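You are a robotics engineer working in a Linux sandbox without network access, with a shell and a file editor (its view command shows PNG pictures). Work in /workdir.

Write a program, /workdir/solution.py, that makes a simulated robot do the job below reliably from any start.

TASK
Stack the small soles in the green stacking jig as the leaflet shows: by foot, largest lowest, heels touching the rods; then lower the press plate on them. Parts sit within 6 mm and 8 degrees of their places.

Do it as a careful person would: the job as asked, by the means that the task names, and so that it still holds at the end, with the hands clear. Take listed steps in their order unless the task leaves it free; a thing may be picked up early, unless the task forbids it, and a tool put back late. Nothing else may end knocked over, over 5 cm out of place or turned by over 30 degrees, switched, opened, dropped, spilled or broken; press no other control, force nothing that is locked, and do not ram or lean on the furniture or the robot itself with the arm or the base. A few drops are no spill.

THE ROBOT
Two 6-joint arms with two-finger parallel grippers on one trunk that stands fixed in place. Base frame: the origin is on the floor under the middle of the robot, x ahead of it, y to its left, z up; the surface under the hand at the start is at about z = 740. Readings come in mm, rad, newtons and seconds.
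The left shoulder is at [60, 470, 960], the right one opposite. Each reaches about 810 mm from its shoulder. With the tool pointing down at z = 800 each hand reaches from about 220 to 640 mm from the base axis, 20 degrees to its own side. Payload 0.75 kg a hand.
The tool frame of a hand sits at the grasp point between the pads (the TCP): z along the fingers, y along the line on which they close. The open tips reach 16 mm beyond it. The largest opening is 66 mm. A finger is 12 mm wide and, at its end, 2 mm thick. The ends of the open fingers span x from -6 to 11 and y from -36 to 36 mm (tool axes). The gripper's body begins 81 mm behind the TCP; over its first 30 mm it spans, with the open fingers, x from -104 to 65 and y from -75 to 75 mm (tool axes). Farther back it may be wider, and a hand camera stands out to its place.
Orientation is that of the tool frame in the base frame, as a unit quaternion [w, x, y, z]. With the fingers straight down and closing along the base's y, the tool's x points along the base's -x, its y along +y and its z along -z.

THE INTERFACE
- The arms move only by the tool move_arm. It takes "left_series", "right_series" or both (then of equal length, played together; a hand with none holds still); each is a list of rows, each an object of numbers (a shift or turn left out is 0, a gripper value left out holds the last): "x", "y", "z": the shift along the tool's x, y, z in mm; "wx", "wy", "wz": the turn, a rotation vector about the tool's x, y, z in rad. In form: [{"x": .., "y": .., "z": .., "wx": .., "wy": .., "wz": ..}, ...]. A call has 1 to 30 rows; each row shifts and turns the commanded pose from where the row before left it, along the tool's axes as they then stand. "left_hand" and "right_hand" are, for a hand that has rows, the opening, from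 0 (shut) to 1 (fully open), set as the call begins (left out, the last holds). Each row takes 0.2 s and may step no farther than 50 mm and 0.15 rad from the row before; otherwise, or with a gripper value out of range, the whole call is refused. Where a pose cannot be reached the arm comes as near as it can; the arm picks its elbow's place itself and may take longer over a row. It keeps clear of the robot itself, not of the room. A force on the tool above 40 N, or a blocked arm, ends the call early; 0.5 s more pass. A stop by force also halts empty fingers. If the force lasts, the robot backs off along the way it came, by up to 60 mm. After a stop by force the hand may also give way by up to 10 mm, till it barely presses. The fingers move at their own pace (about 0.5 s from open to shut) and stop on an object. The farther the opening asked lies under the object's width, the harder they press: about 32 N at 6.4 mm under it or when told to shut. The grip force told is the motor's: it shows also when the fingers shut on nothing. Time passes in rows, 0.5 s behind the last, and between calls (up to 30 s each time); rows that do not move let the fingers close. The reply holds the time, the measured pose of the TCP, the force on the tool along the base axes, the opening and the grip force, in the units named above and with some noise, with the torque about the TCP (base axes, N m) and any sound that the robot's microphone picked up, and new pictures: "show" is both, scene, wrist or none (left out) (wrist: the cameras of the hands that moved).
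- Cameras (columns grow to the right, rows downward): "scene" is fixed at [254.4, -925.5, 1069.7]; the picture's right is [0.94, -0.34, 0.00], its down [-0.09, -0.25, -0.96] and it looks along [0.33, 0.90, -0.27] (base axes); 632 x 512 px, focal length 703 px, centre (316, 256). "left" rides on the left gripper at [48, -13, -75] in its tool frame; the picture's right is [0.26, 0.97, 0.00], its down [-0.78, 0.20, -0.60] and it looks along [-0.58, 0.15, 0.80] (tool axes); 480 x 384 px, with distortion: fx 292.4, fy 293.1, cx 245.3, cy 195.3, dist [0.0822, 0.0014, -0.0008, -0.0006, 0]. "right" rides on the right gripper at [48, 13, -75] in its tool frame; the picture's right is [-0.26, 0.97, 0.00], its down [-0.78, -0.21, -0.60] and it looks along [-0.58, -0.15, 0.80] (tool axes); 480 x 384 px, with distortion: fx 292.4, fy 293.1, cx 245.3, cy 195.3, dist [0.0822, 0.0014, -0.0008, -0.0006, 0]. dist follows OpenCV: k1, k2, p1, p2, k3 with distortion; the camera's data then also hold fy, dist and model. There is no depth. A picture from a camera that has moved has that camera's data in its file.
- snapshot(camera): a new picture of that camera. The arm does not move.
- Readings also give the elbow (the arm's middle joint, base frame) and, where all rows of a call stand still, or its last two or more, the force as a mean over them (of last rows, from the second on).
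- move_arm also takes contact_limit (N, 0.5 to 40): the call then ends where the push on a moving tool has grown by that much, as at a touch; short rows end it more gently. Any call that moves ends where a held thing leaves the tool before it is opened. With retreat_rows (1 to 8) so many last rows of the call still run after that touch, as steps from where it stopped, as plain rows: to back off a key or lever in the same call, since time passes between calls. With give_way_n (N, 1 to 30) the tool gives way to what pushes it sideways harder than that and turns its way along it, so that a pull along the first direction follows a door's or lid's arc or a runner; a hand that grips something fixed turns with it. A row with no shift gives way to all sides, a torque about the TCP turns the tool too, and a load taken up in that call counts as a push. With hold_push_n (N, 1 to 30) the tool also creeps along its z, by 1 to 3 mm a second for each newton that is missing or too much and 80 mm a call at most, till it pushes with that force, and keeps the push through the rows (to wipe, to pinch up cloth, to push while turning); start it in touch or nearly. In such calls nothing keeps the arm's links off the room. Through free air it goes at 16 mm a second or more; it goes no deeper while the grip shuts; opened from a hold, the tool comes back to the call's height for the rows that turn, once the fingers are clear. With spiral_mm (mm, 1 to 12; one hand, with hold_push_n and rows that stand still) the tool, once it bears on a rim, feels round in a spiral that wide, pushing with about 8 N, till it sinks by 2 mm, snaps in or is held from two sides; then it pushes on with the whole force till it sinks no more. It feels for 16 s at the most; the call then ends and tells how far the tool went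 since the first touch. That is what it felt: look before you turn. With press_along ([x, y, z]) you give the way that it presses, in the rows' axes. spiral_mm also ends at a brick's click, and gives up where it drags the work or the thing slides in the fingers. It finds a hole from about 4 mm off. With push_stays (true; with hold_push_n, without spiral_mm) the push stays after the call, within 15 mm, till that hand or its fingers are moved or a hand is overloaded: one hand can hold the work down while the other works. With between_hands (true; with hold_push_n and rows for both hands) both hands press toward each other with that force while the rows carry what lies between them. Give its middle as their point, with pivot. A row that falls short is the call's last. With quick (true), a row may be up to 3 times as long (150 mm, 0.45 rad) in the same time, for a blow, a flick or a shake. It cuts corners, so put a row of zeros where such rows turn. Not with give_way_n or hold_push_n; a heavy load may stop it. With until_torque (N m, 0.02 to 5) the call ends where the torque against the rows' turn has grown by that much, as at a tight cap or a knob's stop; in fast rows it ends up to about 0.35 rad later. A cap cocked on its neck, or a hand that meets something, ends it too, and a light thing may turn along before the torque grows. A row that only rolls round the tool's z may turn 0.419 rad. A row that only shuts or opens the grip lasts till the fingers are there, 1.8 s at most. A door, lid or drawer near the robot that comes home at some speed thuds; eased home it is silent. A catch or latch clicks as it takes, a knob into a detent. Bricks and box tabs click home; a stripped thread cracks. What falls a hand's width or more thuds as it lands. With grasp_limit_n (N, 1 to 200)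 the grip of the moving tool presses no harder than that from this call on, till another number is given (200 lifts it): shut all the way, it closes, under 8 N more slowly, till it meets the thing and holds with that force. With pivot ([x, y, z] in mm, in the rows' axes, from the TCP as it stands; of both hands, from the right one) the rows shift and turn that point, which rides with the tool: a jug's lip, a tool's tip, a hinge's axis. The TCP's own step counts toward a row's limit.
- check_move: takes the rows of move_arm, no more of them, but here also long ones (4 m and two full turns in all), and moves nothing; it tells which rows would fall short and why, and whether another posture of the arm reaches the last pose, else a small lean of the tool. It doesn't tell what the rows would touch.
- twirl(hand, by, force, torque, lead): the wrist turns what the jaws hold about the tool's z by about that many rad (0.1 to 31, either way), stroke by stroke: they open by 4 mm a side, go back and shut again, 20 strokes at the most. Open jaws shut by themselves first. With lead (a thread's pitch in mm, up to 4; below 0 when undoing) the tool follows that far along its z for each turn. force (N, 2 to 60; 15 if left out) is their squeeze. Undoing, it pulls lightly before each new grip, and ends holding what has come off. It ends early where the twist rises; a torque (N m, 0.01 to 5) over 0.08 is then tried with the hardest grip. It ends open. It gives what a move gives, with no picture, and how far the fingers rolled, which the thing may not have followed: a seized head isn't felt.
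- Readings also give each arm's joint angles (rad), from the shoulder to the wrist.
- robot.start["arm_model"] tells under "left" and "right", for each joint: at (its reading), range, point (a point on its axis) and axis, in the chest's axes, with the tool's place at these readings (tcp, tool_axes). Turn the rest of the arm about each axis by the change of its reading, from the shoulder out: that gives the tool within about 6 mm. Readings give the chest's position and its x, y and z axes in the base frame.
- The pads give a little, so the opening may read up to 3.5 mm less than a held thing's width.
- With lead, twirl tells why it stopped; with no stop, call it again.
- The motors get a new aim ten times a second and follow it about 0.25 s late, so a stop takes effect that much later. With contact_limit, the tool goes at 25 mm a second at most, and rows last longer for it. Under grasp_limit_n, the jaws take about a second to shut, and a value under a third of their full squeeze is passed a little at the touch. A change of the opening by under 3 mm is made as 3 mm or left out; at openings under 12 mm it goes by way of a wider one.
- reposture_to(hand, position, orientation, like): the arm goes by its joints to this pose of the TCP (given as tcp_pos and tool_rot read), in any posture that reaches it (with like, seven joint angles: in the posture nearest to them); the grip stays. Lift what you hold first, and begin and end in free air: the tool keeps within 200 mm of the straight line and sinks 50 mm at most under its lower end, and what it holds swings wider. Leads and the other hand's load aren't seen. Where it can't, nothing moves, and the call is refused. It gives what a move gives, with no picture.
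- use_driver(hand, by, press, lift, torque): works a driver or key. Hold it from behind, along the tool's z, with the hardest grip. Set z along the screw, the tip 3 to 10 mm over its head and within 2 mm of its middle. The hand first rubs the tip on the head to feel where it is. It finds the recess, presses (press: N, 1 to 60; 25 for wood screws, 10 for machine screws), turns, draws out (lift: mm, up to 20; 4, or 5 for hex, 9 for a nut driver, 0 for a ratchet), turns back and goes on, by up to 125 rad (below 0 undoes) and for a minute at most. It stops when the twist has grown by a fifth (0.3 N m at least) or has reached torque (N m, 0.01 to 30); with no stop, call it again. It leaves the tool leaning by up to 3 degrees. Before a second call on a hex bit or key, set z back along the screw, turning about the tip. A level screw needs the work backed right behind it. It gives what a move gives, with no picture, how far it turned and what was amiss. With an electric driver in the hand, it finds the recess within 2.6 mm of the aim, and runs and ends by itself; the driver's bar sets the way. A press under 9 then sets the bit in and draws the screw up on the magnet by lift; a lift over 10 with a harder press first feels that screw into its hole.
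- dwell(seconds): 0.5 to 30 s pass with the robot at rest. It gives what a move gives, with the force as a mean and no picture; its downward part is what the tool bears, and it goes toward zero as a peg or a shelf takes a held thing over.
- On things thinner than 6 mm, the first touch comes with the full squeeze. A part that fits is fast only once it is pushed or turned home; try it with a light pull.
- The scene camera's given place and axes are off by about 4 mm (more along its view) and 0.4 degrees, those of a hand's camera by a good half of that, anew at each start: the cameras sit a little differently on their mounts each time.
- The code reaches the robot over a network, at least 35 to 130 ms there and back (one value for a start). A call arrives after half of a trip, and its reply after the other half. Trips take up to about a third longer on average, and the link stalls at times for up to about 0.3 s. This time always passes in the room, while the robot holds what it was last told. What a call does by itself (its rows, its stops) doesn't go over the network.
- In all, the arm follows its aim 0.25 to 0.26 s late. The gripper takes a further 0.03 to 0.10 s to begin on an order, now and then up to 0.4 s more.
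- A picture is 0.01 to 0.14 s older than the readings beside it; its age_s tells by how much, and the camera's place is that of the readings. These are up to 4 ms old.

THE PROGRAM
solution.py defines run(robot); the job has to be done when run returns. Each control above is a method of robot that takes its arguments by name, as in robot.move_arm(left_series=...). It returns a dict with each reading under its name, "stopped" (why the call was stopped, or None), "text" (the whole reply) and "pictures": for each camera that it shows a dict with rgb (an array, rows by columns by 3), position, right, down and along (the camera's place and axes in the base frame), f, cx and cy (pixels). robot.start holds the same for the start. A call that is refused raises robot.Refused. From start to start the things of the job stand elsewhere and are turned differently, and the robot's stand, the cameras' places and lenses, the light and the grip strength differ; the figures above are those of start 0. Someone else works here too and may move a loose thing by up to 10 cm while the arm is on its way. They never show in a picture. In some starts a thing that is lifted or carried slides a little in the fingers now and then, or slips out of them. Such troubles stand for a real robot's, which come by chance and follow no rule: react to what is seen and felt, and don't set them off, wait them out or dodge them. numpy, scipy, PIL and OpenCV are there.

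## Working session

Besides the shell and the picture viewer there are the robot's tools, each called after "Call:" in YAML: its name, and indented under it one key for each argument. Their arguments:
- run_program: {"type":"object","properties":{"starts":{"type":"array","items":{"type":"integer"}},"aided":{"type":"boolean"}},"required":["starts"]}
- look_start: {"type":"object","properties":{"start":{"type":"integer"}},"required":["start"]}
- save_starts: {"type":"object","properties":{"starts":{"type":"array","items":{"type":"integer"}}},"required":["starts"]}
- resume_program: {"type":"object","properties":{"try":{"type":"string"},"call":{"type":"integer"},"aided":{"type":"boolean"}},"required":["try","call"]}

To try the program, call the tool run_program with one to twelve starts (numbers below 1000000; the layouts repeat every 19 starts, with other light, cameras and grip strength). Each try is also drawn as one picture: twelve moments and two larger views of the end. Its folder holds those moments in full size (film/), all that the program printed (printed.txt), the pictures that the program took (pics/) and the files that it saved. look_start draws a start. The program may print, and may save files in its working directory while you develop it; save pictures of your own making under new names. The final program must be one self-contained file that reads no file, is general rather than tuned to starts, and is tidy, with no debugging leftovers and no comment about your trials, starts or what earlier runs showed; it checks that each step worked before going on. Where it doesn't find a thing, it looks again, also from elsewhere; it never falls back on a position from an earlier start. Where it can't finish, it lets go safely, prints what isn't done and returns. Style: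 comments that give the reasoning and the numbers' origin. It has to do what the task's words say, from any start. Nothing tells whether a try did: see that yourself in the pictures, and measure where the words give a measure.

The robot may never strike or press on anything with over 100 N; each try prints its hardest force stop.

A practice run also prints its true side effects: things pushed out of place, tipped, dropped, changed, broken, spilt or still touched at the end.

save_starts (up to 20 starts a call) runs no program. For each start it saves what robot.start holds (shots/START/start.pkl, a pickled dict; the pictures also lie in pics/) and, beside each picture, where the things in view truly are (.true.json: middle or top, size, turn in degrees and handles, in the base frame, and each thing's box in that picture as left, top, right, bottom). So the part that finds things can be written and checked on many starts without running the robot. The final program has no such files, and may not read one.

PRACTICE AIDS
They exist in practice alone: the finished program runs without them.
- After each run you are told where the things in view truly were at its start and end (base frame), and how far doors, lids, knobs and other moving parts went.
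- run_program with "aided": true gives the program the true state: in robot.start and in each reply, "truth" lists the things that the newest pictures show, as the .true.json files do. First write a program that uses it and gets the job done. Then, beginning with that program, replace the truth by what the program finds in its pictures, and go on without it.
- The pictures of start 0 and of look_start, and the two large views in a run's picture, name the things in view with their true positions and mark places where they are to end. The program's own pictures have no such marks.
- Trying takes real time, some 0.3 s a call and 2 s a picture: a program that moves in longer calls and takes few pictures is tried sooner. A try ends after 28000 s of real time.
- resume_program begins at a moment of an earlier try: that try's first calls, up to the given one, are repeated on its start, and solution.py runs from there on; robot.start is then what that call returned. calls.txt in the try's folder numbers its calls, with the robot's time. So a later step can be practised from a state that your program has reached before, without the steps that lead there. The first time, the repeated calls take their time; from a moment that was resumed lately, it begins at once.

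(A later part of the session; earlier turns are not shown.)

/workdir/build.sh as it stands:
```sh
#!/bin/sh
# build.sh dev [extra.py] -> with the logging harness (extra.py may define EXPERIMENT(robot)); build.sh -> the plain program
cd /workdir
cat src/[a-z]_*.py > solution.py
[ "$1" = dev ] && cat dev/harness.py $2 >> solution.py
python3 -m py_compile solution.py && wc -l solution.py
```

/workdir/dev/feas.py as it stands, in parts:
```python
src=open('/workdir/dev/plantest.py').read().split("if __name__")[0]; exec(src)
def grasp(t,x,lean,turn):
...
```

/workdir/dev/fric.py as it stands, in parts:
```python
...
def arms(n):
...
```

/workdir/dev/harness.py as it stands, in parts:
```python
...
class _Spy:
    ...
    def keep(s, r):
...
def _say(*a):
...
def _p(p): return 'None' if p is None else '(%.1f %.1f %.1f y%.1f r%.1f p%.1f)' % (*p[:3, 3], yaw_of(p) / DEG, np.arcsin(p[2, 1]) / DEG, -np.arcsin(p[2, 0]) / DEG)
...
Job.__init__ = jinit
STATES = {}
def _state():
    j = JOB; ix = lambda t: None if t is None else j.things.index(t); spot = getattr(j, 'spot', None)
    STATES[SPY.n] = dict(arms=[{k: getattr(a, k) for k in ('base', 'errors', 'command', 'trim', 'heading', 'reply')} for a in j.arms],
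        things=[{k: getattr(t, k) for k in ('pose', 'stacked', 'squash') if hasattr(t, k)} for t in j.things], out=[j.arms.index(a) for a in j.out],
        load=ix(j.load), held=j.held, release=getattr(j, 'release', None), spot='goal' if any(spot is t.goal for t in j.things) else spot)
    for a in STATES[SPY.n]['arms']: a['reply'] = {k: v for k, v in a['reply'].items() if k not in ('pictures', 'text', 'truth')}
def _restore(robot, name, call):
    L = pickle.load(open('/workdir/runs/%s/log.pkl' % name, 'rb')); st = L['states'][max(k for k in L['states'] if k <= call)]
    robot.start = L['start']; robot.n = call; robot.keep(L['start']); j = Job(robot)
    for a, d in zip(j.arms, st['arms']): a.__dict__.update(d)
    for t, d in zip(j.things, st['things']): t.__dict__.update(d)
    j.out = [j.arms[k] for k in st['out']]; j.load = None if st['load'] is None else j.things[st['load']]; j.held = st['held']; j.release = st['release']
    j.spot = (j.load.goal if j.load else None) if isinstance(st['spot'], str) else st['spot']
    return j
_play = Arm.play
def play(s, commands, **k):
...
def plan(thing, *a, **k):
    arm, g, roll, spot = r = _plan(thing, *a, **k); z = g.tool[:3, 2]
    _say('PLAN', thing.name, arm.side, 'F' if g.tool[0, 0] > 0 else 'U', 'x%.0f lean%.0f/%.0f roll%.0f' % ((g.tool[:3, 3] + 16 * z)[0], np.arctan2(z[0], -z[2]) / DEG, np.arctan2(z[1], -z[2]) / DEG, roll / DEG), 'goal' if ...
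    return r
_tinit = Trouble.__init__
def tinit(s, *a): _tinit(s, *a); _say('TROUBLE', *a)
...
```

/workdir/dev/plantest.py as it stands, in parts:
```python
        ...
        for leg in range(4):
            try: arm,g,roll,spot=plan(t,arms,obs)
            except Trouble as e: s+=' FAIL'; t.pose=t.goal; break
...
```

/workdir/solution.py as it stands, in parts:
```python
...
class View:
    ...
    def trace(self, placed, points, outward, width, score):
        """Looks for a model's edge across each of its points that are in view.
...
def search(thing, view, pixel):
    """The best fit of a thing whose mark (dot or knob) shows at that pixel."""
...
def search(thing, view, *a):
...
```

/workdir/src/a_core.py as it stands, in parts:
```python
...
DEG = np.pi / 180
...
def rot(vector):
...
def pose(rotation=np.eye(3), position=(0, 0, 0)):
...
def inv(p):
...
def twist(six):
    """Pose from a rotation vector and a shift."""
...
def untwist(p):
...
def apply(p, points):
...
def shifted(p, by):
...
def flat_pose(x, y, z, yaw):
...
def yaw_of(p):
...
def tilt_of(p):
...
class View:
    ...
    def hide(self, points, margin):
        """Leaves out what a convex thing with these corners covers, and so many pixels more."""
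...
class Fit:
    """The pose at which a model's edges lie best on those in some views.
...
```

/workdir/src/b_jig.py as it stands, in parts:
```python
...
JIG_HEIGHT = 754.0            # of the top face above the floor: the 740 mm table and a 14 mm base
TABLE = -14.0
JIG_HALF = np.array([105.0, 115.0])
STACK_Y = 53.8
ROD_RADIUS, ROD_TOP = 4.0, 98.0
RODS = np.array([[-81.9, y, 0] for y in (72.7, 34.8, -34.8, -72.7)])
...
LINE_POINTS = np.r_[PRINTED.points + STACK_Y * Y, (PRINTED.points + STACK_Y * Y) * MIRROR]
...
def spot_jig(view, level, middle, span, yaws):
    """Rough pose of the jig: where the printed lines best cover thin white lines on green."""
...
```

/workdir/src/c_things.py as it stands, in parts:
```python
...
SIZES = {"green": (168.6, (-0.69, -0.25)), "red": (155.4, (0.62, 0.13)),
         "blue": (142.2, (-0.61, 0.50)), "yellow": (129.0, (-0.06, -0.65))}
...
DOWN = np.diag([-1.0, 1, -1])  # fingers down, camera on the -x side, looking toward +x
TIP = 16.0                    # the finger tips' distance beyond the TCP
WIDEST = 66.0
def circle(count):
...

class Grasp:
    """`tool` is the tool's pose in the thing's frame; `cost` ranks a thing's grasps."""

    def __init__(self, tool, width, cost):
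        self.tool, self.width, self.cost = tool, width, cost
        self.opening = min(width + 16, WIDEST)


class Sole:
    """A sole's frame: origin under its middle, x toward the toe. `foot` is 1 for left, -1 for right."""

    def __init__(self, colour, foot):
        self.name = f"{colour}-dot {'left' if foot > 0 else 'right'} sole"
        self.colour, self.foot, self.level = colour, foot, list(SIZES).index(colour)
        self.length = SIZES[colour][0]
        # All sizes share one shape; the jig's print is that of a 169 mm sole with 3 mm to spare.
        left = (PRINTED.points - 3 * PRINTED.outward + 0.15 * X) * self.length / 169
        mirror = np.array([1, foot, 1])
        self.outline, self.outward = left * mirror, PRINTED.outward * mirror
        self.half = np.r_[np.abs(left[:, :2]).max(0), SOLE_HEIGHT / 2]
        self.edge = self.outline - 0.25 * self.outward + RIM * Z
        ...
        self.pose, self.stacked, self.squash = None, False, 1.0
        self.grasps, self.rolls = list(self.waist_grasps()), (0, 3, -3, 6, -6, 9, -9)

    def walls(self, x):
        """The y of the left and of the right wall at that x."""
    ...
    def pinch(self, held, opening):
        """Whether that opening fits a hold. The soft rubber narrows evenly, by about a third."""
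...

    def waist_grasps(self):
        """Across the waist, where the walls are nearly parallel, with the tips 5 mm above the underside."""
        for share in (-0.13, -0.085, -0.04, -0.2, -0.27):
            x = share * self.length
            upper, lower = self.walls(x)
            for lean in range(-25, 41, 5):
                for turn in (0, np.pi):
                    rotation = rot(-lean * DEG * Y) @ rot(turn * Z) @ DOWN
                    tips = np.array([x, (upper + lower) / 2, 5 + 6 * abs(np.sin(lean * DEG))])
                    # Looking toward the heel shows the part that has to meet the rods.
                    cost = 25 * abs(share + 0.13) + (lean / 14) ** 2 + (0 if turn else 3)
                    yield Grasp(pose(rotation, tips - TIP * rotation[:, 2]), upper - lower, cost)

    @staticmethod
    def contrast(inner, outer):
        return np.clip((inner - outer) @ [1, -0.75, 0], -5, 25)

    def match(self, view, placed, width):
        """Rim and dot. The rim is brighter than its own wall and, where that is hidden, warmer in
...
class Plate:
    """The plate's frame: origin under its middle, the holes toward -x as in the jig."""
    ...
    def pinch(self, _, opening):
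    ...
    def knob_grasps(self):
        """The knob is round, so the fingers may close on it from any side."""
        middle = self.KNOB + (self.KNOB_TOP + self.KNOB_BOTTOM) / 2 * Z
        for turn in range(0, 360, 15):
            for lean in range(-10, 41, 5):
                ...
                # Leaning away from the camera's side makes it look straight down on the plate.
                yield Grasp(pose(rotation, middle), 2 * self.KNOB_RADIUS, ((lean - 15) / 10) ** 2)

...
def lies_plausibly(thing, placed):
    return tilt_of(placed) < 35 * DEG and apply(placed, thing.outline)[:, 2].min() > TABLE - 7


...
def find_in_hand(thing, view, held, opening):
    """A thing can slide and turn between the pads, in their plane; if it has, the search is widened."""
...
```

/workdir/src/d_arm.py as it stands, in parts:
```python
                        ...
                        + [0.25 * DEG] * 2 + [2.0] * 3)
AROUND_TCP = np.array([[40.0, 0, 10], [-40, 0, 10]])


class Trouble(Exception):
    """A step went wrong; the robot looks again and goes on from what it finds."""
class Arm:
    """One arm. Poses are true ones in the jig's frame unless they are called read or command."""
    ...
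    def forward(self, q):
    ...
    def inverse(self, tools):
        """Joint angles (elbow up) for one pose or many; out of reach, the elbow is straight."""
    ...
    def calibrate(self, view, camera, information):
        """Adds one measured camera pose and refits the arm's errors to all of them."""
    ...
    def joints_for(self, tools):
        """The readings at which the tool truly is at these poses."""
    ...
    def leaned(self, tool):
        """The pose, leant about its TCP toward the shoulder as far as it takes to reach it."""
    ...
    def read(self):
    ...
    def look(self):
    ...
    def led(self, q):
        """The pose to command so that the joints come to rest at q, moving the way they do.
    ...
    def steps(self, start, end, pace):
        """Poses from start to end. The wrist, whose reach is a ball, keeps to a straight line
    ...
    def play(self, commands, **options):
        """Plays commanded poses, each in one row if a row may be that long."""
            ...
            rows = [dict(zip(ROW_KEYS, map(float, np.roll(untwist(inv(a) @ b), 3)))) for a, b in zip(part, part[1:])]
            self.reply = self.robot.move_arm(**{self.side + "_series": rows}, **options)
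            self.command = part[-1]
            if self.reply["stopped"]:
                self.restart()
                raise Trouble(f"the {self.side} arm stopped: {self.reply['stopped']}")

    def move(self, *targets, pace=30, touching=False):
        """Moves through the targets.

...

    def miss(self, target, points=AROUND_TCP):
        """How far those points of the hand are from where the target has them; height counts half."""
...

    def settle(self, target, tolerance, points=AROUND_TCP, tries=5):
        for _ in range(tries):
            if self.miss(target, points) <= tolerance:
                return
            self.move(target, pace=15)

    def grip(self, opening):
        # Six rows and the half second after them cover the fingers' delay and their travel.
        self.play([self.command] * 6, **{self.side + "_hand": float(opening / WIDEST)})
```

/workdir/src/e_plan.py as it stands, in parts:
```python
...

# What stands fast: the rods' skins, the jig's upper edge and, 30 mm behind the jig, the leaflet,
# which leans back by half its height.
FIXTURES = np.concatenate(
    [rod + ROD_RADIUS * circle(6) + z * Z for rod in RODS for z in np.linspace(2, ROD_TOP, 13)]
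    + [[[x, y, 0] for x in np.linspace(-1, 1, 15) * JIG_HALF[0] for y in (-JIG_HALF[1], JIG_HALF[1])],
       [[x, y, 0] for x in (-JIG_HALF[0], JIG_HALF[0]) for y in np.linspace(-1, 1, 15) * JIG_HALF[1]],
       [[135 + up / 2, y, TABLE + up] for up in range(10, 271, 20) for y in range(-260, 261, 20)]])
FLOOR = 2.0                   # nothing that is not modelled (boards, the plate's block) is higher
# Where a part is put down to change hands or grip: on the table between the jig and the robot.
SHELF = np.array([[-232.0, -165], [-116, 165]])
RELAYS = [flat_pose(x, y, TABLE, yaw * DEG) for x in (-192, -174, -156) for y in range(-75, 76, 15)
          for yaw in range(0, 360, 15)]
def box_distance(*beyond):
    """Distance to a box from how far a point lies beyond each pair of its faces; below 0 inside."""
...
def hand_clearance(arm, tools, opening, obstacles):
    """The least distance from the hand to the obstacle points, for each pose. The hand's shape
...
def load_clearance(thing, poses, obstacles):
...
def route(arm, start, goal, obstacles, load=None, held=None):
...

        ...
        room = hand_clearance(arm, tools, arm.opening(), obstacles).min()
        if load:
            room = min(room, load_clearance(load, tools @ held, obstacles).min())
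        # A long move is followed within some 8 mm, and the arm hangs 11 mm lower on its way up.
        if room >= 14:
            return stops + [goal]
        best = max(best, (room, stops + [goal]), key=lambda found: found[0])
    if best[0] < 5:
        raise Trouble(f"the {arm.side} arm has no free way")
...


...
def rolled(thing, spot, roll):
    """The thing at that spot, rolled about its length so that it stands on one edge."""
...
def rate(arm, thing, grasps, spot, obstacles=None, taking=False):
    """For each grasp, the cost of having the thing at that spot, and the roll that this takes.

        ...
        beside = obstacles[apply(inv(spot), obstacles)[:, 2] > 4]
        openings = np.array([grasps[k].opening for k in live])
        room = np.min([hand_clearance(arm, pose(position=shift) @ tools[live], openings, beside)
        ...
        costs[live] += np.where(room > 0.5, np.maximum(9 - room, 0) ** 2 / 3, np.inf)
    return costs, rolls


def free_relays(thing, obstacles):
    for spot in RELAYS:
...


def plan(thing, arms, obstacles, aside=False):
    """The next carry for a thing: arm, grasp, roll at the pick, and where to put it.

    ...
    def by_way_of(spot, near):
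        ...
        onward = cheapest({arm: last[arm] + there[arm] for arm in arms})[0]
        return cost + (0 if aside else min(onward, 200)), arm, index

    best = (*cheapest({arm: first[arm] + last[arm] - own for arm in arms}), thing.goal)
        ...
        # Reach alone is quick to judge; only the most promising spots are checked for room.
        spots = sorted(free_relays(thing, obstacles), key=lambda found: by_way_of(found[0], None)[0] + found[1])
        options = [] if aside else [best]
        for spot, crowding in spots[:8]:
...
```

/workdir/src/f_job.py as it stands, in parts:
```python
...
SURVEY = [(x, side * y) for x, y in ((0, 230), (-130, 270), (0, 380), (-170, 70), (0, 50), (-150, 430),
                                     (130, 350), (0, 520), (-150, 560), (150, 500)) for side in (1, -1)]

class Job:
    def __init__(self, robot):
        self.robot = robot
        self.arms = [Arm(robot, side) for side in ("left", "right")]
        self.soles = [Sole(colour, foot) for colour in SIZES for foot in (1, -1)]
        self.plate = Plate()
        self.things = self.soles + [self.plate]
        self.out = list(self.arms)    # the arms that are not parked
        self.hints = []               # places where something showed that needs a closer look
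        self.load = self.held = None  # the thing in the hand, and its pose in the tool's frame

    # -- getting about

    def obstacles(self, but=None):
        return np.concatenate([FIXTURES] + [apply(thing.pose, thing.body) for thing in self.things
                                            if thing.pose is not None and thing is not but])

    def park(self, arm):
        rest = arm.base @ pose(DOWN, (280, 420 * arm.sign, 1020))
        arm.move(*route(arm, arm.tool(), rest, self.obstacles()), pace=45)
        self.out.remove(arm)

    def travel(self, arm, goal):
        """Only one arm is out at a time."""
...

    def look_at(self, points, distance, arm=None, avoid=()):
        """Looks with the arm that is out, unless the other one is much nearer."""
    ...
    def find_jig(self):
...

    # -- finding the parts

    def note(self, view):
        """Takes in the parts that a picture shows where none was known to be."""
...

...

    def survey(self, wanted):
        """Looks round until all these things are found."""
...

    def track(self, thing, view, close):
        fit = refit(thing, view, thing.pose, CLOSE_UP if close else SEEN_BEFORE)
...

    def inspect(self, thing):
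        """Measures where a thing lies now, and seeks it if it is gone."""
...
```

```bash
cd /workdir && python3 - <<'E'
def sub(path, pairs):
    s=open(path).read()
    for a,b in pairs:
        assert s.count(a)==1,(path,a,s.count(a))
        s=s.replace(a,b)
    open(path,'w').write(s)
def between(path,a,b):
    s=open(path).read(); i=s.index(a); return s[i:s.index(b,i)] if b else s[i:]

c='src/c_things.py'
sub(c,[(between(c,'class Grasp:','class Sole:'),'''class Grasp:
    """`tool` is the tool's pose in the thing's frame, `opening` that for taking it and letting go,
    `shut` that while it is held; `cost` ranks a thing's grasps."""

    def __init__(self, tool, opening, shut, cost):
        self.tool, self.opening, self.shut, self.cost = tool, min(opening, WIDEST), shut, cost


'''),
("self.grasps, self.rolls = list(self.waist_grasps()), (0, 3, -3, 6, -6, 9, -9)","self.grasps, self.rolls = list(self.waist_grasps()), sorted(range(-15, 16, 3), key=abs)"),
(between(c,'    def waist_grasps(self):','    @staticmethod'),'''    def waist_grasps(self):
        """Across the waist, with the tips 5 mm above the underside.

        A sixth of the length behind the middle, the walls become nearly parallel; from farther
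        forward the squeezed sole slides till the fingers are there. Farther back it would droop.
        """
        for share, spare, cost in ((-0.165, 16, 0), (-0.165, 7, 6), (-0.25, 16, 5), (-0.25, 7, 11)):
            x = share * self.length
            upper, lower = self.walls(x)
            for lean in (-30, -20, -10, -5, 0, 2.5, 5, 7.5, 10, 15, 20, 30, 40):
                # Looking toward the heel shows the part that has to meet the rods.
                for turn, blind in ((np.pi, 0), (0, 3)):
                    rotation = rot(-lean * DEG * Y) @ rot(turn * Z) @ DOWN
                    tips = np.array([x, (upper + lower) / 2, 5 + 6 * abs(np.sin(lean * DEG))])
                    yield Grasp(pose(rotation, tips - TIP * rotation[:, 2]), upper - lower + spare,
                                0.68 * (upper - lower), cost + blind + (lean / 14) ** 2)

'''),
("yield Grasp(pose(rotation, middle), 2 * self.KNOB_RADIUS, ((lean - 15) / 10) ** 2)","yield Grasp(pose(rotation, middle), width + 16, width, ((lean - 15) / 10) ** 2)"),
("        middle = self.KNOB + (self.KNOB_TOP + self.KNOB_BOTTOM) / 2 * Z\n","        middle, width = self.KNOB + (self.KNOB_TOP + self.KNOB_BOTTOM) / 2 * Z, 2 * self.KNOB_RADIUS\n"),
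("    return tilt_of(placed) < 35 * DEG and apply(placed, thing.outline)[:, 2].min() > TABLE - 7",
 "    return (tilt_of(placed) < 35 * DEG and apply(placed, thing.outline)[:, 2].min() > TABLE - 7\n            and placed[0, 3] > TABLE_FRONT - 20)"),
])
sub('src/b_jig.py',[("TABLE = -14.0\n","TABLE, TABLE_FRONT = -14.0, -245.0   # its top's z and its near edge's x\n")])

d='src/d_arm.py'
sub(d,[(between(d,'    def move(self','    def miss(self'),'''    def move(self, *targets, pace=30, leeway=25, learn=True):
        """Moves through the targets, `pace` mm a row, and has to end within `leeway` mm of the last.

        In free air, what is still missing then goes into the trim for the moves that follow.
        """
        at, joints, commands = self.tool(), self.inverse(self.read()), []
        for target in targets:
            for at in self.steps(at, target, pace):
                q = self.joints_for(at)
                turning = np.abs(q - joints) > 0.0015
                self.heading = np.where(turning, np.sign(q - joints), self.heading)
                joints = np.where(turning, q, joints)
                commands.append(self.trim @ self.led(q))
        self.play(commands + commands[-1:])
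        miss = untwist(inv(self.read()) @ self.forward(q))
        if np.linalg.norm(miss[3:]) > leeway:
            raise Trouble(f"the {self.side} arm did not get where it was sent")
        if learn:
            self.trim = self.trim @ self.read() @ twist(0.8 * miss) @ inv(self.read())

'''),
(between(d,'    def settle(self','    def grip(self'),'''    def settle(self, target, tolerance, points=AROUND_TCP, tries=5):
        """Repeats a short move till the trim has taken out the miss.

        Friction accounts for some 10 mm of trim at the most; if it takes more, something is in the way.
        """
        trim = self.trim
        for _ in range(tries):
            if self.miss(target, points) <= tolerance:
                return
            self.move(target, pace=15, leeway=CLOSE)
            if np.linalg.norm((self.trim - trim) @ self.command[:, 3]) > 13:
                self.trim = trim
                raise Trouble(f"something holds the {self.side} hand back")

'''),
("AROUND_TCP = np.array([[40.0, 0, 10], [-40, 0, 10]])\n","AROUND_TCP = np.array([[40.0, 0, 10], [-40, 0, 10]])\nCLOSE = 9.0                   # the leeway of a short move, which in free air misses by 5 mm at the most\n"),
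('''            self.reply = self.robot.move_arm(**{self.side + "_series": rows}, **options)
''','''            try:
                self.reply = self.robot.move_arm(**{self.side + "_series": rows}, **options)
            except self.robot.Refused as refusal:
                raise Trouble(f"the {self.side} arm's move was refused: {refusal}") from refusal
'''),
])

e='src/e_plan.py'
sub(e,[(between(e,'# What stands fast:','FLOOR = 2.0'),'''# Obstacles are clouds of points. The jig: the rods' skins and the base's upper edge.
JIG_BODY = np.concatenate(
    [rod + ROD_RADIUS * circle(6) + z * Z for rod in RODS for z in np.linspace(2, ROD_TOP, 13)]
    + [[[x, y, 0] for x in np.linspace(-1, 1, 15) * JIG_HALF[0] for y in (-JIG_HALF[1], JIG_HALF[1])],
       [[x, y, 0] for x in (-JIG_HALF[0], JIG_HALF[0]) for y in np.linspace(-1, 1, 15) * JIG_HALF[1]]])
# The leaflet stands 30 mm behind the jig and leans back by half its height.
LEAFLET = np.array([[135 + up / 2, y, TABLE + up] for up in range(10, 271, 20) for y in range(-260, 261, 20)])
'''),
("SHELF = np.array([[-232.0, -165], [-116, 165]])","SHELF = np.array([[TABLE_FRONT + 13, -165], [-JIG_HALF[0] - 11, 165]])"),
('''        if load:
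            room = min(room, load_clearance(load, tools @ held, obstacles).min())
''','''        if load:
            carried = tools @ held
            room = min(room, load_clearance(load, carried, obstacles).min())
            # Should it slip, it has to land on the table.
            if carried[:, 0, 3].min() < min(TABLE_FRONT + 35, carried[[0, -1], 0, 3].min() - 5):
                room = min(room, 6)
'''),
(between(e,'        openings = np.array([grasps[k].opening','    return costs, rolls'),'''        # Open, the fingers pass outside the rods; shut on a sole, they are in line with them.
        wide, shut = np.transpose([(grasps[k].opening, grasps[k].shut) for k in live])
        ways = [(shut, (-3, 0, 0)), (wide, (-3, 0, 0))] + [(wide, shift) for shift in RETREAT]
        room = np.min([hand_clearance(arm, pose(position=shift) @ tools[live], opening, beside)
                       for opening, shift in ways], axis=0)
        costs[live] += np.where(room > 0.5, np.maximum(8 - room, 0) ** 2 / 3, np.inf)
'''),
("RELAYS = [flat_pose","RETREAT = np.array([[3.0, 0, 15], [8, 0, 35], [8, 0, 60]])   # the hand's way up from a stack, off the rods\nRELAYS = [flat_pose"),
(between(e,'def free_relays(','    """The next carry'),'''def free_spots(thing, obstacles, vacated):
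    """Where the thing can be put down, each with a cost for crowding."""
    def on_shelf(spot):
        outline = apply(spot, thing.outline)[:, :2]
        return np.all((outline >= SHELF[0]) & (outline <= SHELF[1]))

    for spot in vacated + list(filter(on_shelf, RELAYS)):
        room = box_distance(*(np.abs(apply(inv(spot), obstacles)) - thing.half).T[:2]).min()
        if room > 8:
            yield spot, max(25 - room, 0) / 4 + np.clip(np.abs(apply(spot, thing.outline)[:, 1]).max() - 110, 0, 55) / 6


def plan(thing, arms, obstacles, vacated, aside):
'''),
("        spots = sorted(free_relays(thing, obstacles), key=lambda found: by_way_of(found[0], None)[0] + found[1])\n",
 "        spots = sorted(free_spots(thing, obstacles, vacated), key=lambda found: by_way_of(found[0], None)[0] + found[1])\n"),
("        return cost + (0 if aside else min(onward, 200)), arm, index\n",
 "        # What is only cleared away had better not fill the shelf.\n        return cost + (30 * (abs(spot[1, 3]) < SHELF[1, 1]) if aside else min(onward, 200)), arm, index\n"),
])

f='src/f_job.py'
sub(f,[(between(f,'class Job:','    def park('),'''class Job:
    def __init__(self, robot):
        self.robot = robot
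        self.arms = [Arm(robot, side) for side in ("left", "right")]
        self.soles = [Sole(colour, foot) for colour in SIZES for foot in (1, -1)]
        self.plate = Plate()
        self.things = self.soles + [self.plate]
        self.jig = np.eye(4)          # all poses stay in the frame in which the jig first stood
        self.out = list(self.arms)    # the arms that are not parked
        self.hints = []               # places where something showed that needs a closer look
        self.vacated = []             # level places from which a sole was taken
        self.carries = dict.fromkeys(self.things, 0)
        self.load = None              # the thing in the hand,
        self.grasp = self.held = None  # how it was taken, and its pose in the tool's frame

    # -- getting about

    def obstacles(self, but=None):
        return np.concatenate([apply(self.jig, JIG_BODY), LEAFLET] + [
            apply(thing.pose, thing.body) for thing in self.things if thing.pose is not None and thing is not but])

'''),
(between(f,'    # -- finding the parts','    def note('),'''    def over_jig(self, thing):
        return thing.pose is not None and np.any(np.all(
            np.abs(apply(inv(self.jig) @ thing.pose, thing.outline)[:, :2]) < JIG_HALF - 10, axis=1))

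    def follow_jig(self, view):
        """The jig stands loose. Where it has shifted, its places and what is stacked in it go along."""
        def fit_in(view, start):
            for thing in filter(self.over_jig, self.things):
                view.hide(apply(thing.pose, thing.body), 1)
            fit = Fit(match_lines, [view], start, (1e-3, 1e-3, 0.03, 5, 5, 0.5), (8, 5, 3, 2, 2))
            return fit.pose if fit.share > 0.7 and fit.count > 25 else None

        found = fit_in(view, self.jig)
        if found is None:
            view = self.look_at(apply(self.jig, LINE_POINTS[::6]), 330)
            rough = spot_jig(view, 0, self.jig[:2, 3], (120, 120), yaw_of(self.jig) + np.arange(-30, 31, 2) * DEG)
            found = fit_in(view, self.jig)
            found = fit_in(view, rough) if found is None else found
        if found is None:
            raise Trouble("the jig does not show clearly")
        moved = flat_pose(*found[:2, 3], 0, yaw_of(found)) @ inv(self.jig)
        self.jig = moved @ self.jig
        for thing in self.things:
            thing.goal = moved @ thing.goal
            if thing.stacked:
                thing.pose = moved @ thing.pose

    # -- finding the parts

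'''),
(between(f,'    def survey(','    def track('),'''    def survey(self, wanted, first=()):
        """Looks round, at the places in `first` to begin with, until all these things are found."""
        def missing():
            return [thing for thing in wanted if thing.pose is None]

        first, places = list(first), list(SURVEY)
        while missing() and places:
            if first:
                place = first.pop(0)
            else:
                # Of the likeliest places left, one on the side of the arm that is out saves a change of arms.
                place = max(places[:5], key=lambda place: self.out[0].sign * place[1] > 0)
                places.remove(place)
            self.hints = []
            try:
                self.note(self.look_at((*place, 10) + 110 * circle(16), 330))
                for hint in self.hints[:3]:
                    if missing():
                        self.note(self.look_at(hint, 230))
            except Trouble as trouble:
                print(trouble)
        return not missing()

'''),
(between(f,'    def inspect(',None),'''    def seek(self, thing, last):
        """Finds a thing again that fell or was moved from that place."""
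        thing.pose = None
        if not self.survey([thing], [last[:2] + step for step in ((0, 0), (0, 100), (0, -100))]):
            raise Trouble(f"the {thing.name} is not to be found")

    def inspect(self, thing):
        """Measures where a thing lies now."""
        if thing.pose is None:
            self.seek(thing, thing.goal[:3, 3])
        for _ in range(3):
            view = self.look_at(apply(thing.pose, thing.edge[::3]), 210)
            self.note(view)
            if self.track(thing, view, close=False):
                if thing is not self.plate and self.over_jig(thing):
                    self.follow_jig(view)
                return
            self.seek(thing, thing.pose[:3, 3])
        raise Trouble(f"the {thing.name} does not show clearly")

    # -- handling

    def pick(self, arm, thing, grasp, roll):
        def target(above):
            return arm.leaned(shifted(rolled(thing, thing.pose, roll) @ grasp.tool, above * Z))

        self.travel(arm, target(60))
        arm.grip(grasp.opening)
        # The last look is from where the tips are just above the thing.
        for _ in range(2):
            if not self.track(thing, arm.look(), close=True):
                raise Trouble(f"the {thing.name} is no longer where it was")
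            arm.move(target(24), pace=15, leeway=CLOSE)
            arm.settle(target(24), 1.5)
        arm.move(target(0), pace=10, leeway=CLOSE)
        arm.settle(target(0), 2, tries=2)
        self.load, self.grasp, self.held = thing, grasp, inv(grasp.tool)
        arm.grip(0)
        if not thing.pinch(self.held, arm.opening()):
            raise Trouble(f"the fingers did not close on the {thing.name}")
        if thing is not self.plate and tilt_of(thing.pose) < 3 * DEG and thing.pose[2, 3] < 0 and abs(thing.pose[1, 3]) > SHELF[1, 1]:
            self.vacated.append(flat_pose(*thing.pose[:3, 3], yaw_of(thing.pose)))
        arm.move(target(45), pace=12)

    def regard(self, arm):
        """Measures how the load sits in the hand; false if the picture does not tell."""
        view = arm.look()
        fit = find_in_hand(self.load, view, self.held, arm.opening())
        if fit.share > 0.7:
            self.held = inv(view.tool) @ fit.pose
        return fit.share > 0.7

    def rating(self, arm, spot):
        """The cost of putting the load at that spot as it is held, and the tool's pose for it."""
        grasp = Grasp(inv(self.held), self.grasp.opening, arm.opening(), 0)
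        cost, roll = rate(arm, self.load, [grasp], spot, self.obstacles(self.load))
        return cost[0], rolled(self.load, spot, roll[0]) @ grasp.tool

    def aim(self, arm, spot, look=True):
        if look and not self.regard(arm):
            raise Trouble(f"the {self.load.name} does not show well in the hand")
        cost, tool = self.rating(arm, spot)
        if not np.isfinite(cost):
            raise Trouble(f"the {self.load.name} cannot be put there as it is held")
        return tool

    def let_go(self, arm, spot, way=RETREAT * Z):
        arm.grip(self.grasp.opening)
        self.load.pose, self.load.squash, self.load = spot, 1.0, None
        tool = arm.tool()
        arm.move(*(arm.leaned(shifted(tool, shift)) for shift in way), pace=15)

    def lay(self, arm, spot):
        """Puts the load down on the table or a board."""
        self.travel(arm, arm.leaned(shifted(self.aim(arm, spot, look=False), 30 * Z)))
        self.regard(arm)
        target = self.aim(arm, spot, look=False)
        arm.move(shifted(target, 10 * Z), pace=12, leeway=CLOSE)
        arm.move(shifted(target, -2 * Z), pace=6, learn=False)
        self.let_go(arm, spot)

    def lay_anywhere(self, arm):
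        spots = list(free_spots(self.load, self.obstacles(self.load), self.vacated))
        if not spots:
            raise Trouble(f"there is no room to put the {self.load.name} down")
        here = arm.tool()[:3, 3]
        self.lay(arm, min(spots, key=lambda found: self.rating(arm, found[0])[0] + found[1]
                          + np.linalg.norm(found[0][:3, 3] - here) / 30)[0])

    def stack(self, arm):
        """Comes in from the toe's side, 7 mm above the stack.

        The squeezed heel goes 3 mm deeper between the rods than it can stay; as it swells on being
        let go, it bears on both and centres itself.
        """
        spot = self.load.goal
        ahead = spot[:3, 0]
        self.travel(arm, arm.leaned(shifted(self.aim(arm, spot, look=False), 25 * ahead + 25 * Z)))
        for _ in range(4):
            near = arm.leaned(shifted(self.aim(arm, spot), -3 * ahead + 7 * Z))
            if arm.miss(near) < 2.5:
                break
            arm.move(near, pace=10, leeway=CLOSE)
            arm.settle(near, 1.5)
        arm.move(shifted(near, -8 * Z), pace=4, learn=False)
        self.let_go(arm, spot, RETREAT @ spot[:3, :3].T)

    def thread(self, arm):
        spot = self.plate.goal
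        rise = ROD_TOP - spot[2, 3]
        self.travel(arm, arm.leaned(shifted(self.aim(arm, spot, look=False), (rise + 25) * Z)))
        arm.move(shifted(self.aim(arm, spot), (rise + 6) * Z), pace=10, leeway=CLOSE)
        target = self.aim(arm, spot)
        arm.settle(shifted(target, (rise + 6) * Z), 1.0, apply(self.held, Plate.HOLES), tries=8)
        arm.move(shifted(target, (rise - 8) * Z), pace=3, learn=False)
        self.regard(arm)
        arm.move(shifted(target, -2 * Z), pace=4, learn=False)
        self.regard(arm)
        self.let_go(arm, spot)

    def carry(self, thing, aside=False):
        """Takes a thing to its place, or one step nearer to it; with `aside`, out of the way."""
        self.carries[thing] += 1
        arm, grasp, roll, spot = plan(thing, self.arms, self.obstacles(thing), self.vacated, aside)
        # Should this come to nothing, another grasp is tried next.
        grasp.cost += 3
        self.pick(arm, thing, grasp, roll)
        if not self.regard(arm) or not np.isfinite(self.rating(arm, spot)[0]):
            self.lay_anywhere(arm)
        elif spot is not thing.goal:
            self.lay(arm, spot)
            grasp.cost -= 3
        elif thing is self.plate:
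            self.thread(arm)
        else:
            self.stack(arm)

    def recover(self):
        """After a trouble: lifts the hand clear, and puts the load down or finds where it fell."""
        arm, thing = self.out[0], self.load
        here = arm.tool()[:3, 3]
        if np.all(np.abs(here[:2] - self.jig[:2, 3]) < JIG_HALF + 70):
            # The top sole of each stack may have been struck, and is checked again.
            for stack in (self.soles[0::2], self.soles[1::2]):
                if not any(self.over_jig(sole) for sole in stack if not sole.stacked and sole is not thing):
                    for sole in [sole for sole in stack if sole.stacked][-1:]:
                        sole.stacked = False
        if thing:
            arm.grip(0)
            if not thing.pinch(self.held, arm.opening()):
                thing.pose, thing.squash, self.load = None, 1.0, None
                arm.grip(self.grasp.opening)
        # After a stop the arm first sags; the trim learns that on the way up.
        for rise in (25, 25) if here[2] < 170 else (0,):
            arm.move(arm.leaned(shifted(arm.tool(), rise * Z)), pace=15, leeway=np.inf)
        if self.load:
            self.regard(arm)
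            self.lay_anywhere(arm)
        elif thing:
            self.seek(thing, here)

    # -- the order of work

    def seated(self, thing):
        """Within about half of what the task allows, or three quarters after several tries."""
        off, share = inv(thing.goal) @ thing.pose, 0.5 if self.carries[thing] < 4 else 0.75
        return (np.linalg.norm(off[:2, 3]) < 6 * share and abs(yaw_of(off)) < 8 * DEG * share
                and abs(off[2, 3]) < 5 and tilt_of(off) < 4 * DEG)

    def in_the_way(self, thing):
        """The highest part that lies on this one or, astray, over the jig."""
        def covers(other):
            outline = apply(thing.pose, thing.outline)[:, :2].astype(np.float32)
            return other.pose[2, 3] > thing.pose[2, 3] + 4 and any(
                cv2.pointPolygonTest(outline, point, True) > 3 for point in apply(other.pose, other.body)[:, :2].tolist())

        def astray(other):
            return self.over_jig(other) and not self.seated(other) and not (
                self.over_jig(thing) and (self.seated(thing) or thing.pose[2, 3] > other.pose[2, 3]))

        others = [other for other in self.things if other is not thing and other.pose is not None and not other.stacked]
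        return max((other for other in others if covers(other) or astray(other)),
                   key=lambda other: other.pose[2, 3], default=None)

    def advance(self, thing):
        """One step toward having the thing in its place."""
        other = None if thing.pose is None else self.in_the_way(thing)
        self.inspect(other or thing)
        if other is not self.in_the_way(thing):
            return
        if other:
            self.carry(other, aside=True)
        elif self.seated(thing):
            thing.stacked = True
        else:
            self.carry(thing)

    def prepare(self):
        self.find_jig()
        for arm in self.arms:
            self.calibrate(arm)
        self.survey(self.things)

    def work(self):
        troubles, shaken = 0, False
        for _ in range(120):
            todo = [thing for thing in self.things if not thing.stacked]
            if not todo or troubles > 20 or max(self.carries.values()) > 9:
                return
            try:
                if shaken:
                    shaken = False
                    self.recover()
                self.advance(todo[0])
            except Trouble as trouble:
                print(trouble)
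                troubles, shaken = troubles + 1, True

    def withdraw(self):
        """Ends with empty hands, well away from the work."""
        for arm in list(self.out):
            try:
                if self.load:
                    self.lay_anywhere(arm)
            except Trouble as trouble:
                print(trouble)
                self.let_go(arm, None)
            self.park(arm)


def run(robot):
    job = Job(robot)
    job.prepare()
    job.work()
    job.withdraw()
'''),
])
s=open(f).read().replace("""                if shaken:
                    shaken = False
                    self.recover()
                self.advance(todo[0])
""","""                if shaken:
                    self.recover()
                    shaken = False
                else:
                    self.advance(todo[0])
"""); open(f,'w').write(s)

h='dev/harness.py'
s=open(h).read()
a=s.index('STATES = {}'); b=s.index('_play = Arm.play')
s=s[:a]+'''STATES = {}
def _state():
    j = JOB; ix = lambda t: None if t is None else j.things.index(t)
    STATES[SPY.n] = dict(arms=[{k: getattr(a, k) for k in ('base', 'errors', 'command', 'trim', 'heading', 'reply')} for a in j.arms],
        things=[{k: getattr(t, k) for k in ('pose', 'stacked', 'squash', 'goal') if hasattr(t, k)} for t in j.things], out=[j.arms.index(a) for a in j.out],
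        load=ix(j.load), held=j.held, grasp=j.grasp and dict(j.grasp.__dict__), jig=j.jig, vacated=list(j.vacated))
    for a in STATES[SPY.n]['arms']: a['reply'] = {k: v for k, v in a['reply'].items() if k not in ('pictures', 'text', 'truth')}
def _restore(robot, name, call):
    L = pickle.load(open('/workdir/runs/%s/log.pkl' % name, 'rb')); st = L['states'][max(k for k in L['states'] if k <= call)]
    robot.start = L['start']; robot.n = call; robot.keep(L['start']); j = Job(robot)
    for a, d in zip(j.arms, st['arms']): a.__dict__.update(d)
    for t, d in zip(j.things, st['things']): t.__dict__.update(d)
    j.out = [j.arms[k] for k in st['out']]; j.load = None if st['load'] is None else j.things[st['load']]; j.held = st['held']
    j.grasp = st['grasp'] and Grasp(**st['grasp']); j.jig = st['jig']; j.vacated = st['vacated']
    return j
'''+s[b:]
s=s.replace("'x%.0f lean%.0f/%.0f roll%.0f'","'x%.0f lean%.0f/%.0f roll%.0f'")
s=s.replace("_tinit = Trouble.__init__","""_letgo = Job.let_go
def let_go(s, arm, spot, *a):
    p = arm.tool() @ s.held; _say('LETGO', s.load.name, 'goal' if spot is s.load.goal else 'relay', 'None' if spot is None else _p(inv(spot) @ p)); _letgo(s, arm, spot, *a)
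Job.let_go = let_go
_adv = Job.advance
def advance(s, thing):
    _adv(s, thing)
    if thing.pose is not None and s.over_jig(thing) and thing.pose is not thing.goal: _say('CHECK', thing.name, 'ok' if thing.stacked else 'BAD', _p(inv(thing.goal) @ thing.pose), 'jig', _p(s.jig))
Job.advance = advance
_tinit = Trouble.__init__""")
open(h,'w').write(s)
s=open('dev/plantest.py').read()
s=s.replace('[FIXTURES]','[JIG_BODY,LEAFLET]').replace('plan(t,arms,obs)','plan(t,arms,obs,[],False)'); open('dev/plantest.py','w').write(s)
E
time python3 dev/plantest.py 0 3 10 4 1 11 17
```

```text
0 [540. -30.] 16s
  gL: r[F x-27 l0 c0,0](-192,-15,-90) l[F x-27 l7 r-9 c0,11] | gR: l[F x-27 l0 c0,0](-192,-15,-90) r[F x-27 l7 c0,0] | rL: r[F x-25 l0 c0,0](-192,-30,-90) l[F x-25 l7 r-9 c0,12] | rR: l[F x-25 l0 c0,0](-192,-15,-105) r[F x-25 l5 c0,0] | bL: l[F x-23 l5 r-9 c4,12] | bR: l[F x-23 l0 c0,0](-192,-15,-105) r[F x-23 l2 c0,0] | yL: l[F x-21 l7 r-6 c0,8] | yR: r[F x-21 l2 c0,0] | pP: r[az59 l15 c0,0]
3 [540.  20.] 13s
  gL: r[F x-27 l0 c0,0](-192,0,75) l[F x-27 l7 c0,0] | gR: l[F x-27 l0 c0,0](-192,-15,75) r[F x-27 l7 r6 c0,6] | rL: r[F x-25 l0 c0,0](-192,-30,-90) l[F x-25 l5 c0,0] | rR: l[F x-25 l0 c0,0](-192,-15,75) r[F x-25 l7 r6 c0,8] | bL: l[F x-23 l2 r-3 c0,1] | bR: l[F x-23 l0 c0,0](-192,-30,-75) r[F x-23 l5 r6 c0,9] | yL: l[F x-21 l5 c0,0] | yR: r[F x-21 l7 r3 c0,6] | pP: r[az75 l25 c0,0]
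10 [540.  70.] 8s
  gL: r[F x-27 l10 c0,0](-192,30,90) l[F x-27 l0 c0,0] | gR: l[F x-27 l7 r-12 c0,18] | rL: r[F x-25 l10 c0,0](-192,30,75) l[F x-25 l0 c0,0] | rR: l[U x-25 l7 r-12 c0,18] | bL: l[F x-23 l0 c0,0] | bR: l[F x-23 l7 r-9 c0,16] | yL: l[F x-21 l7 c0,2] | yR: r[F x-21 l7 c0,0](-192,15,75) l[F x-21 l7 r-9 c0,12] | pP: r[az75 l35 c0,2]
4 [490. -80.] 11s
  gL: r[F x-27 l7 c0,0] | gR: l[F x-27 l0 c0,0](-192,0,-90) r[F x-27 l0 c0,0] | rL: r[F x-25 l5 c0,0] | rR: l[F x-25 l0 c0,0](-192,15,-105) r[F x-25 l0 c0,0] | bL: l[F x-23 l-10 c3,0](-192,15,75) r[F x-23 l2 r3 c0,1] | bR: l[F x-23 l0 c0,0](-192,15,-105) r[F x-23 l0 c0,0] | yL: l[F x-21 l7 r-9 c0,12] | yR: r[F x-21 l0 c0,0] | pP: r[az-60 l15 c0,0]
1 [490.  20.] 12s
  gL: r[F x-27 l0 c0,0](-192,-15,75) l[F x-27 l0 c0,0] | gR: l[F x-27 l0 c0,0](-192,-15,75) r[F x-27 l7 c0,0] | rL: r[F x-25 l15 c0,0](-192,-30,75) l[F x-25 l0 c0,0] | rR: l[F x-25 l0 c0,0](-192,-30,75) r[F x-25 l5 c0,0] | bL: l[F x-23 l-5 c4,0] | bR: l[F x-23 l0 c0,0](-192,-30,75) r[F x-23 l2 c0,0] | yL: l[F x-21 l0 c0,0] | yR: r[F x-21 l7 c0,2] | pP: r[az30 l15 c0,0]
11 [490.  20.] 5s
  gL: r[F x-27 l2 c0,0](-174,60,75) l[F x-27 l0 c0,0] | gR: l[F x-27 l7 r-12 c0,19] | rL: r[F x-25 l2 c0,0](-174,60,75) l[F x-25 l0 c0,0] | rR: l[F x-25 l0 c0,0](-192,60,90) r[F x-25 l5 c0,0] | bL: l[F x-23 l-5 c3,0] | bR: l[F x-23 l0 c0,0](-174,60,75) r[F x-23 l2 c0,0] | yL: l[F x-21 l0 c0,0] | yR: r[F x-21 l2 c0,0] | pP: r[az30 l15 c0,0]
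17 [490.  20.] 12s
  gL: r[F x-27 l0 c0,0](-192,-15,75) l[F x-27 l0 c0,0] | gR: l[F x-27 l0 c0,0](-192,-15,75) r[F x-27 l7 c0,0] | rL: r[F x-25 l0 c0,0](-192,-30,75) l[F x-25 l0 c0,0] | rR: l[F x-25 l0 c0,0](-192,-30,75) r[F x-25 l5 c0,0] | bL: l[F x-23 l0 c0,0] | bR: l[F x-23 l0 c0,0](-192,-30,75) r[F x-23 l2 c0,0] | yL: l[F x-21 l0 c0,0] | yR: r[F x-21 l2 c0,0] | pP: r[az75 l15 c0,0]
real	1m16.829s
user	1m14.711s
sys	0m1.992s
```

```bash
cd /workdir && cat > dev/sum.py <<'E'
#!/usr/bin/env python3
# short summary of runs: plans, troubles, slides, checks
import sys,re,glob
runs=[r.split('/')[-1] for a in sys.argv[1:] for r in sorted(glob.glob(f'/workdir/runs/{a}*'))]
nums=lambda s:[float(x) for x in re.findall(r'-?\d+\.\d',s)]
for run in runs:
    out=[]; roll=''
    for l in open(f'/workdir/runs/{run}/trace.txt'):
        w=l.split()
        if w[2]=='PLAN': out.append('%s%s:%s%s'%(w[3][0],w[4][0].upper(),re.search(r' (left|right) [FU] ',l).group(1)[0],'' if 'goal' in l else '>'))
        if w[2]=='LETGO' and 'goal' in l:
            r=nums(l.split('(')[1])[4]
            if abs(r)>2.5: out[-1]+='r%.0f'%r
        if w[2]=='CHECK':
            d=nums(l.split('(')[1]); out.append('%s(%.0f,%.0f,%.0f°)'%('=' if 'ok' in w else '#%s BAD'%w[0],d[0],d[1],d[3])); j=nums(l.split('jig (')[1])
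            if max(map(abs,j))>1.2: out.append('JIG%s'%j[:4])
        if w[2]=='TROUBLE': out.append('[%s %s]'%(w[0],' '.join(w[3:])[:90]))
        if w[2]=='fit' and w[3]=='regard':
            d=nums(l.split(' d(')[1].split(')')[0]); s=float(re.search(r' s(\d\.\d\d)',l).group(1))
            if max(map(abs,d[:3]))>5 or max(map(abs,d[3:]))>7 or s<.75: out.append('{%s slide %s s%.2f}'%(w[0],' '.join('%.0f'%x for x in d),s))
    print(run,' '.join(out)[:1500])
E
./build.sh dev && python3 -c "import ast;ast.parse(open('/workdir/solution.py').read())"
```

```text
1506 solution.py
```

Call:
run_program:
  starts: [0,10,3,11]
  aided: true

```text
start 0: the program ran to its end; ended at 836 s after 457 calls; force stops 0; side effects: none; picture: runs/017_start0/film.png
truly, at the start (base frame, mm): red-dot right sole middle [570.0, 400.0, 758.0], turned 36.0 degrees; yellow-dot left sole middle [578.0, 261.0, 758.0], turned -91.0 degrees; green-dot right sole middle [564.0, 173.0, 758.0], turned -89.0 degrees; blue-dot left sole middle [456.0, 266.0, 758.0], turned -1.0 degrees; green-dot left sole middle [564.0, -233.0, 758.0], turned -90.0 degrees; yellow-dot right sole middle [579.0, -321.0, 758.0], turned -87.0 degrees; red-dot left sole middle [573.0, -429.0, 758.0], turned 89.0 degrees; blue-dot right sole middle [390.0, 212.0, 758.0], turned -178.0 degrees; press plate middle [409.0, -315.0, 773.0], turned -92.0 degrees; press plate board middle [509.0, -319.0, 748.0], turned -92.0 degrees; stacking jig middle [540.0, -30.0, 796.0], turned -90.0 degrees; sole board middle [508.0, 258.0, 744.0], turned -87.0 degrees; stacking leaflet middle [780.0, -51.0, 873.0], turned -89.0 degrees
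truly, at the end (base frame, mm): red-dot right sole middle [532.0, -83.0, 782.0], turned -89.0 degrees; yellow-dot left sole middle [514.0, 23.0, 820.0], turned -90.0 degrees; green-dot right sole middle [539.0, -83.0, 763.0], turned -90.0 degrees; blue-dot left sole middle [524.0, 21.0, 801.0], turned -92.0 degrees; green-dot left sole middle [539.0, 21.0, 763.0], turned -92.0 degrees; yellow-dot right sole middle [514.0, -83.0, 820.0], turned -89.0 degrees; red-dot left sole middle [531.0, 24.0, 782.0], turned -90.0 degrees; blue-dot right sole middle [525.0, -81.0, 801.0], turned -88.0 degrees; press plate middle [485.0, -30.0, 847.0], turned -90.0 degrees; press plate board middle [509.0, -319.0, 748.0], turned -92.0 degrees; sole board middle [508.0, 258.0, 744.0], turned -87.0 degrees
calls 457 sim 836 real 415

start 10: the program ran to its end; ended at 740 s after 414 calls; force stops 0; side effects: none; picture: runs/017_start10/film.png
truly, at the start (base frame, mm): red-dot right sole middle [559.0, 442.0, 758.0], turned -88.0 degrees; yellow-dot left sole middle [570.0, 351.0, 758.0], turned -95.0 degrees; green-dot right sole middle [551.0, 264.0, 758.0], turned -93.0 degrees; blue-dot left sole middle [448.0, 363.0, 758.0], turned -5.0 degrees; green-dot left sole middle [559.0, -137.0, 758.0], turned -86.0 degrees; yellow-dot right sole middle [580.0, -224.0, 758.0], turned -83.0 degrees; red-dot left sole middle [571.0, -315.0, 758.0], turned -91.0 degrees; blue-dot right sole middle [326.0, 293.0, 754.0], turned -179.0 degrees; press plate middle [362.0, -99.0, 766.0], turned 94.0 degrees; press plate board middle [510.0, -227.0, 748.0], turned -88.0 degrees; stacking jig middle [540.0, 70.0, 796.0], turned -90.0 degrees; sole board middle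 [500.0, 352.0, 744.0], turned -91.0 degrees
truly, at the end (base frame, mm): red-dot right sole middle [532.0, 15.0, 782.0], turned -91.0 degrees; yellow-dot left sole middle [514.0, 123.0, 820.0], turned -91.0 degrees; green-dot right sole middle [539.0, 14.0, 763.0], turned -91.0 degrees; blue-dot left sole middle [524.0, 123.0, 801.0], turned -90.0 degrees; green-dot left sole middle [538.0, 123.0, 763.0], turned -91.0 degrees; yellow-dot right sole middle [514.0, 16.0, 820.0], turned -90.0 degrees; red-dot left sole middle [531.0, 124.0, 782.0], turned -89.0 degrees; blue-dot right sole middle [523.0, 15.0, 801.0], turned -91.0 degrees; press plate middle [484.0, 71.0, 847.0], turned -90.0 degrees; sole board middle [500.0, 352.0, 744.0], turned -91.0 degrees; press plate board middle [510.0, -227.0, 748.0], turned -88.0 degrees
calls 414 sim 740 real 377

start 3: the program ran to its end; ended at 935 s after 524 calls; force stops 0; side effects: none; picture: runs/017_start3/film.png
truly, at the start (base frame, mm): red-dot right sole middle [545.0, 453.0, 758.0], turned -8.0 degrees; yellow-dot left sole middle [570.0, 310.0, 758.0], turned -94.0 degrees; green-dot right sole middle [552.0, 222.0, 758.0], turned -92.0 degrees; blue-dot left sole middle [448.0, 320.0, 758.0], turned -4.0 degrees; green-dot left sole middle [552.0, -184.0, 758.0], turned -89.0 degrees; yellow-dot right sole middle [568.0, -271.0, 758.0], turned -86.0 degrees; red-dot left sole middle [555.0, -362.0, 758.0], turned -94.0 degrees; blue-dot right sole middle [380.0, 270.0, 758.0], turned 179.0 degrees; press plate middle [388.0, -245.0, 773.0], turned -101.0 degrees; press plate board middle [498.0, -270.0, 748.0], turned -91.0 degrees; stacking jig middle [540.0, 20.0,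 796.0], turned -90.0 degrees; sole board middle [500.0, 310.0, 744.0], turned -90.0 degrees
truly, at the end (base frame, mm): red-dot right sole middle [533.0, -32.0, 782.0], turned -90.0 degrees; yellow-dot left sole middle [514.0, 73.0, 820.0], turned -91.0 degrees; green-dot right sole middle [540.0, -31.0, 763.0], turned -89.0 degrees; blue-dot left sole middle [524.0, 73.0, 801.0], turned -91.0 degrees; green-dot left sole middle [538.0, 74.0, 763.0], turned -90.0 degrees; yellow-dot right sole middle [514.0, -33.0, 820.0], turned -89.0 degrees; red-dot left sole middle [532.0, 72.0, 782.0], turned -91.0 degrees; blue-dot right sole middle [525.0, -36.0, 801.0], turned -93.0 degrees; press plate middle [484.0, 20.0, 847.0], turned -90.0 degrees; sole board middle [500.0, 310.0, 744.0], turned -90.0 degrees; press plate board middle [498.0, -270.0, 748.0], turned -91.0 degrees
the green-dot right sole cannot be put there as it is held
calls 524 sim 935 real 450

start 11: the program ran to its end; ended at 669 s after 373 calls; force stops 0; side effects: none; picture: runs/017_start11/film.png
truly, at the start (base frame, mm): red-dot right sole middle [482.0, 448.0, 758.0], turned 2.0 degrees; yellow-dot left sole middle [530.0, 310.0, 758.0], turned -91.0 degrees; green-dot right sole middle [516.0, 222.0, 758.0], turned -89.0 degrees; blue-dot left sole middle [408.0, 315.0, 758.0], turned -1.0 degrees; green-dot left sole middle [509.0, -186.0, 758.0], turned -92.0 degrees; yellow-dot right sole middle [520.0, -275.0, 758.0], turned -89.0 degrees; red-dot left sole middle [504.0, -389.0, 758.0], turned -62.0 degrees; blue-dot right sole middle [342.0, 262.0, 758.0], turned -178.0 degrees; press plate middle [316.0, -109.0, 765.0], turned -98.0 degrees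; press plate board middle [450.0, -270.0, 748.0], turned -94.0 degrees; stacking jig middle [490.0, 20.0, 796.0], turned -90.0 degrees; sole board middle [460.0, 307.0, 744.0], turned -87.0 degrees
truly, at the end (base frame, mm): red-dot right sole middle [481.0, -32.0, 782.0], turned -88.0 degrees; yellow-dot left sole middle [464.0, 73.0, 820.0], turned -91.0 degrees; green-dot right sole middle [488.0, -33.0, 763.0], turned -89.0 degrees; blue-dot left sole middle [473.0, 73.0, 801.0], turned -91.0 degrees; green-dot left sole middle [489.0, 74.0, 763.0], turned -90.0 degrees; yellow-dot right sole middle [465.0, -33.0, 820.0], turned -89.0 degrees; red-dot left sole middle [483.0, 72.0, 782.0], turned -91.0 degrees; blue-dot right sole middle [473.0, -32.0, 801.0], turned -88.0 degrees; press plate middle [434.0, 21.0, 847.0], turned -90.0 degrees; sole board middle [460.0, 307.0, 744.0], turned -87.0 degrees; press plate board middle [450.0, -270.0, 748.0], turned -94.0 degrees
calls 373 sim 669 real 318
```

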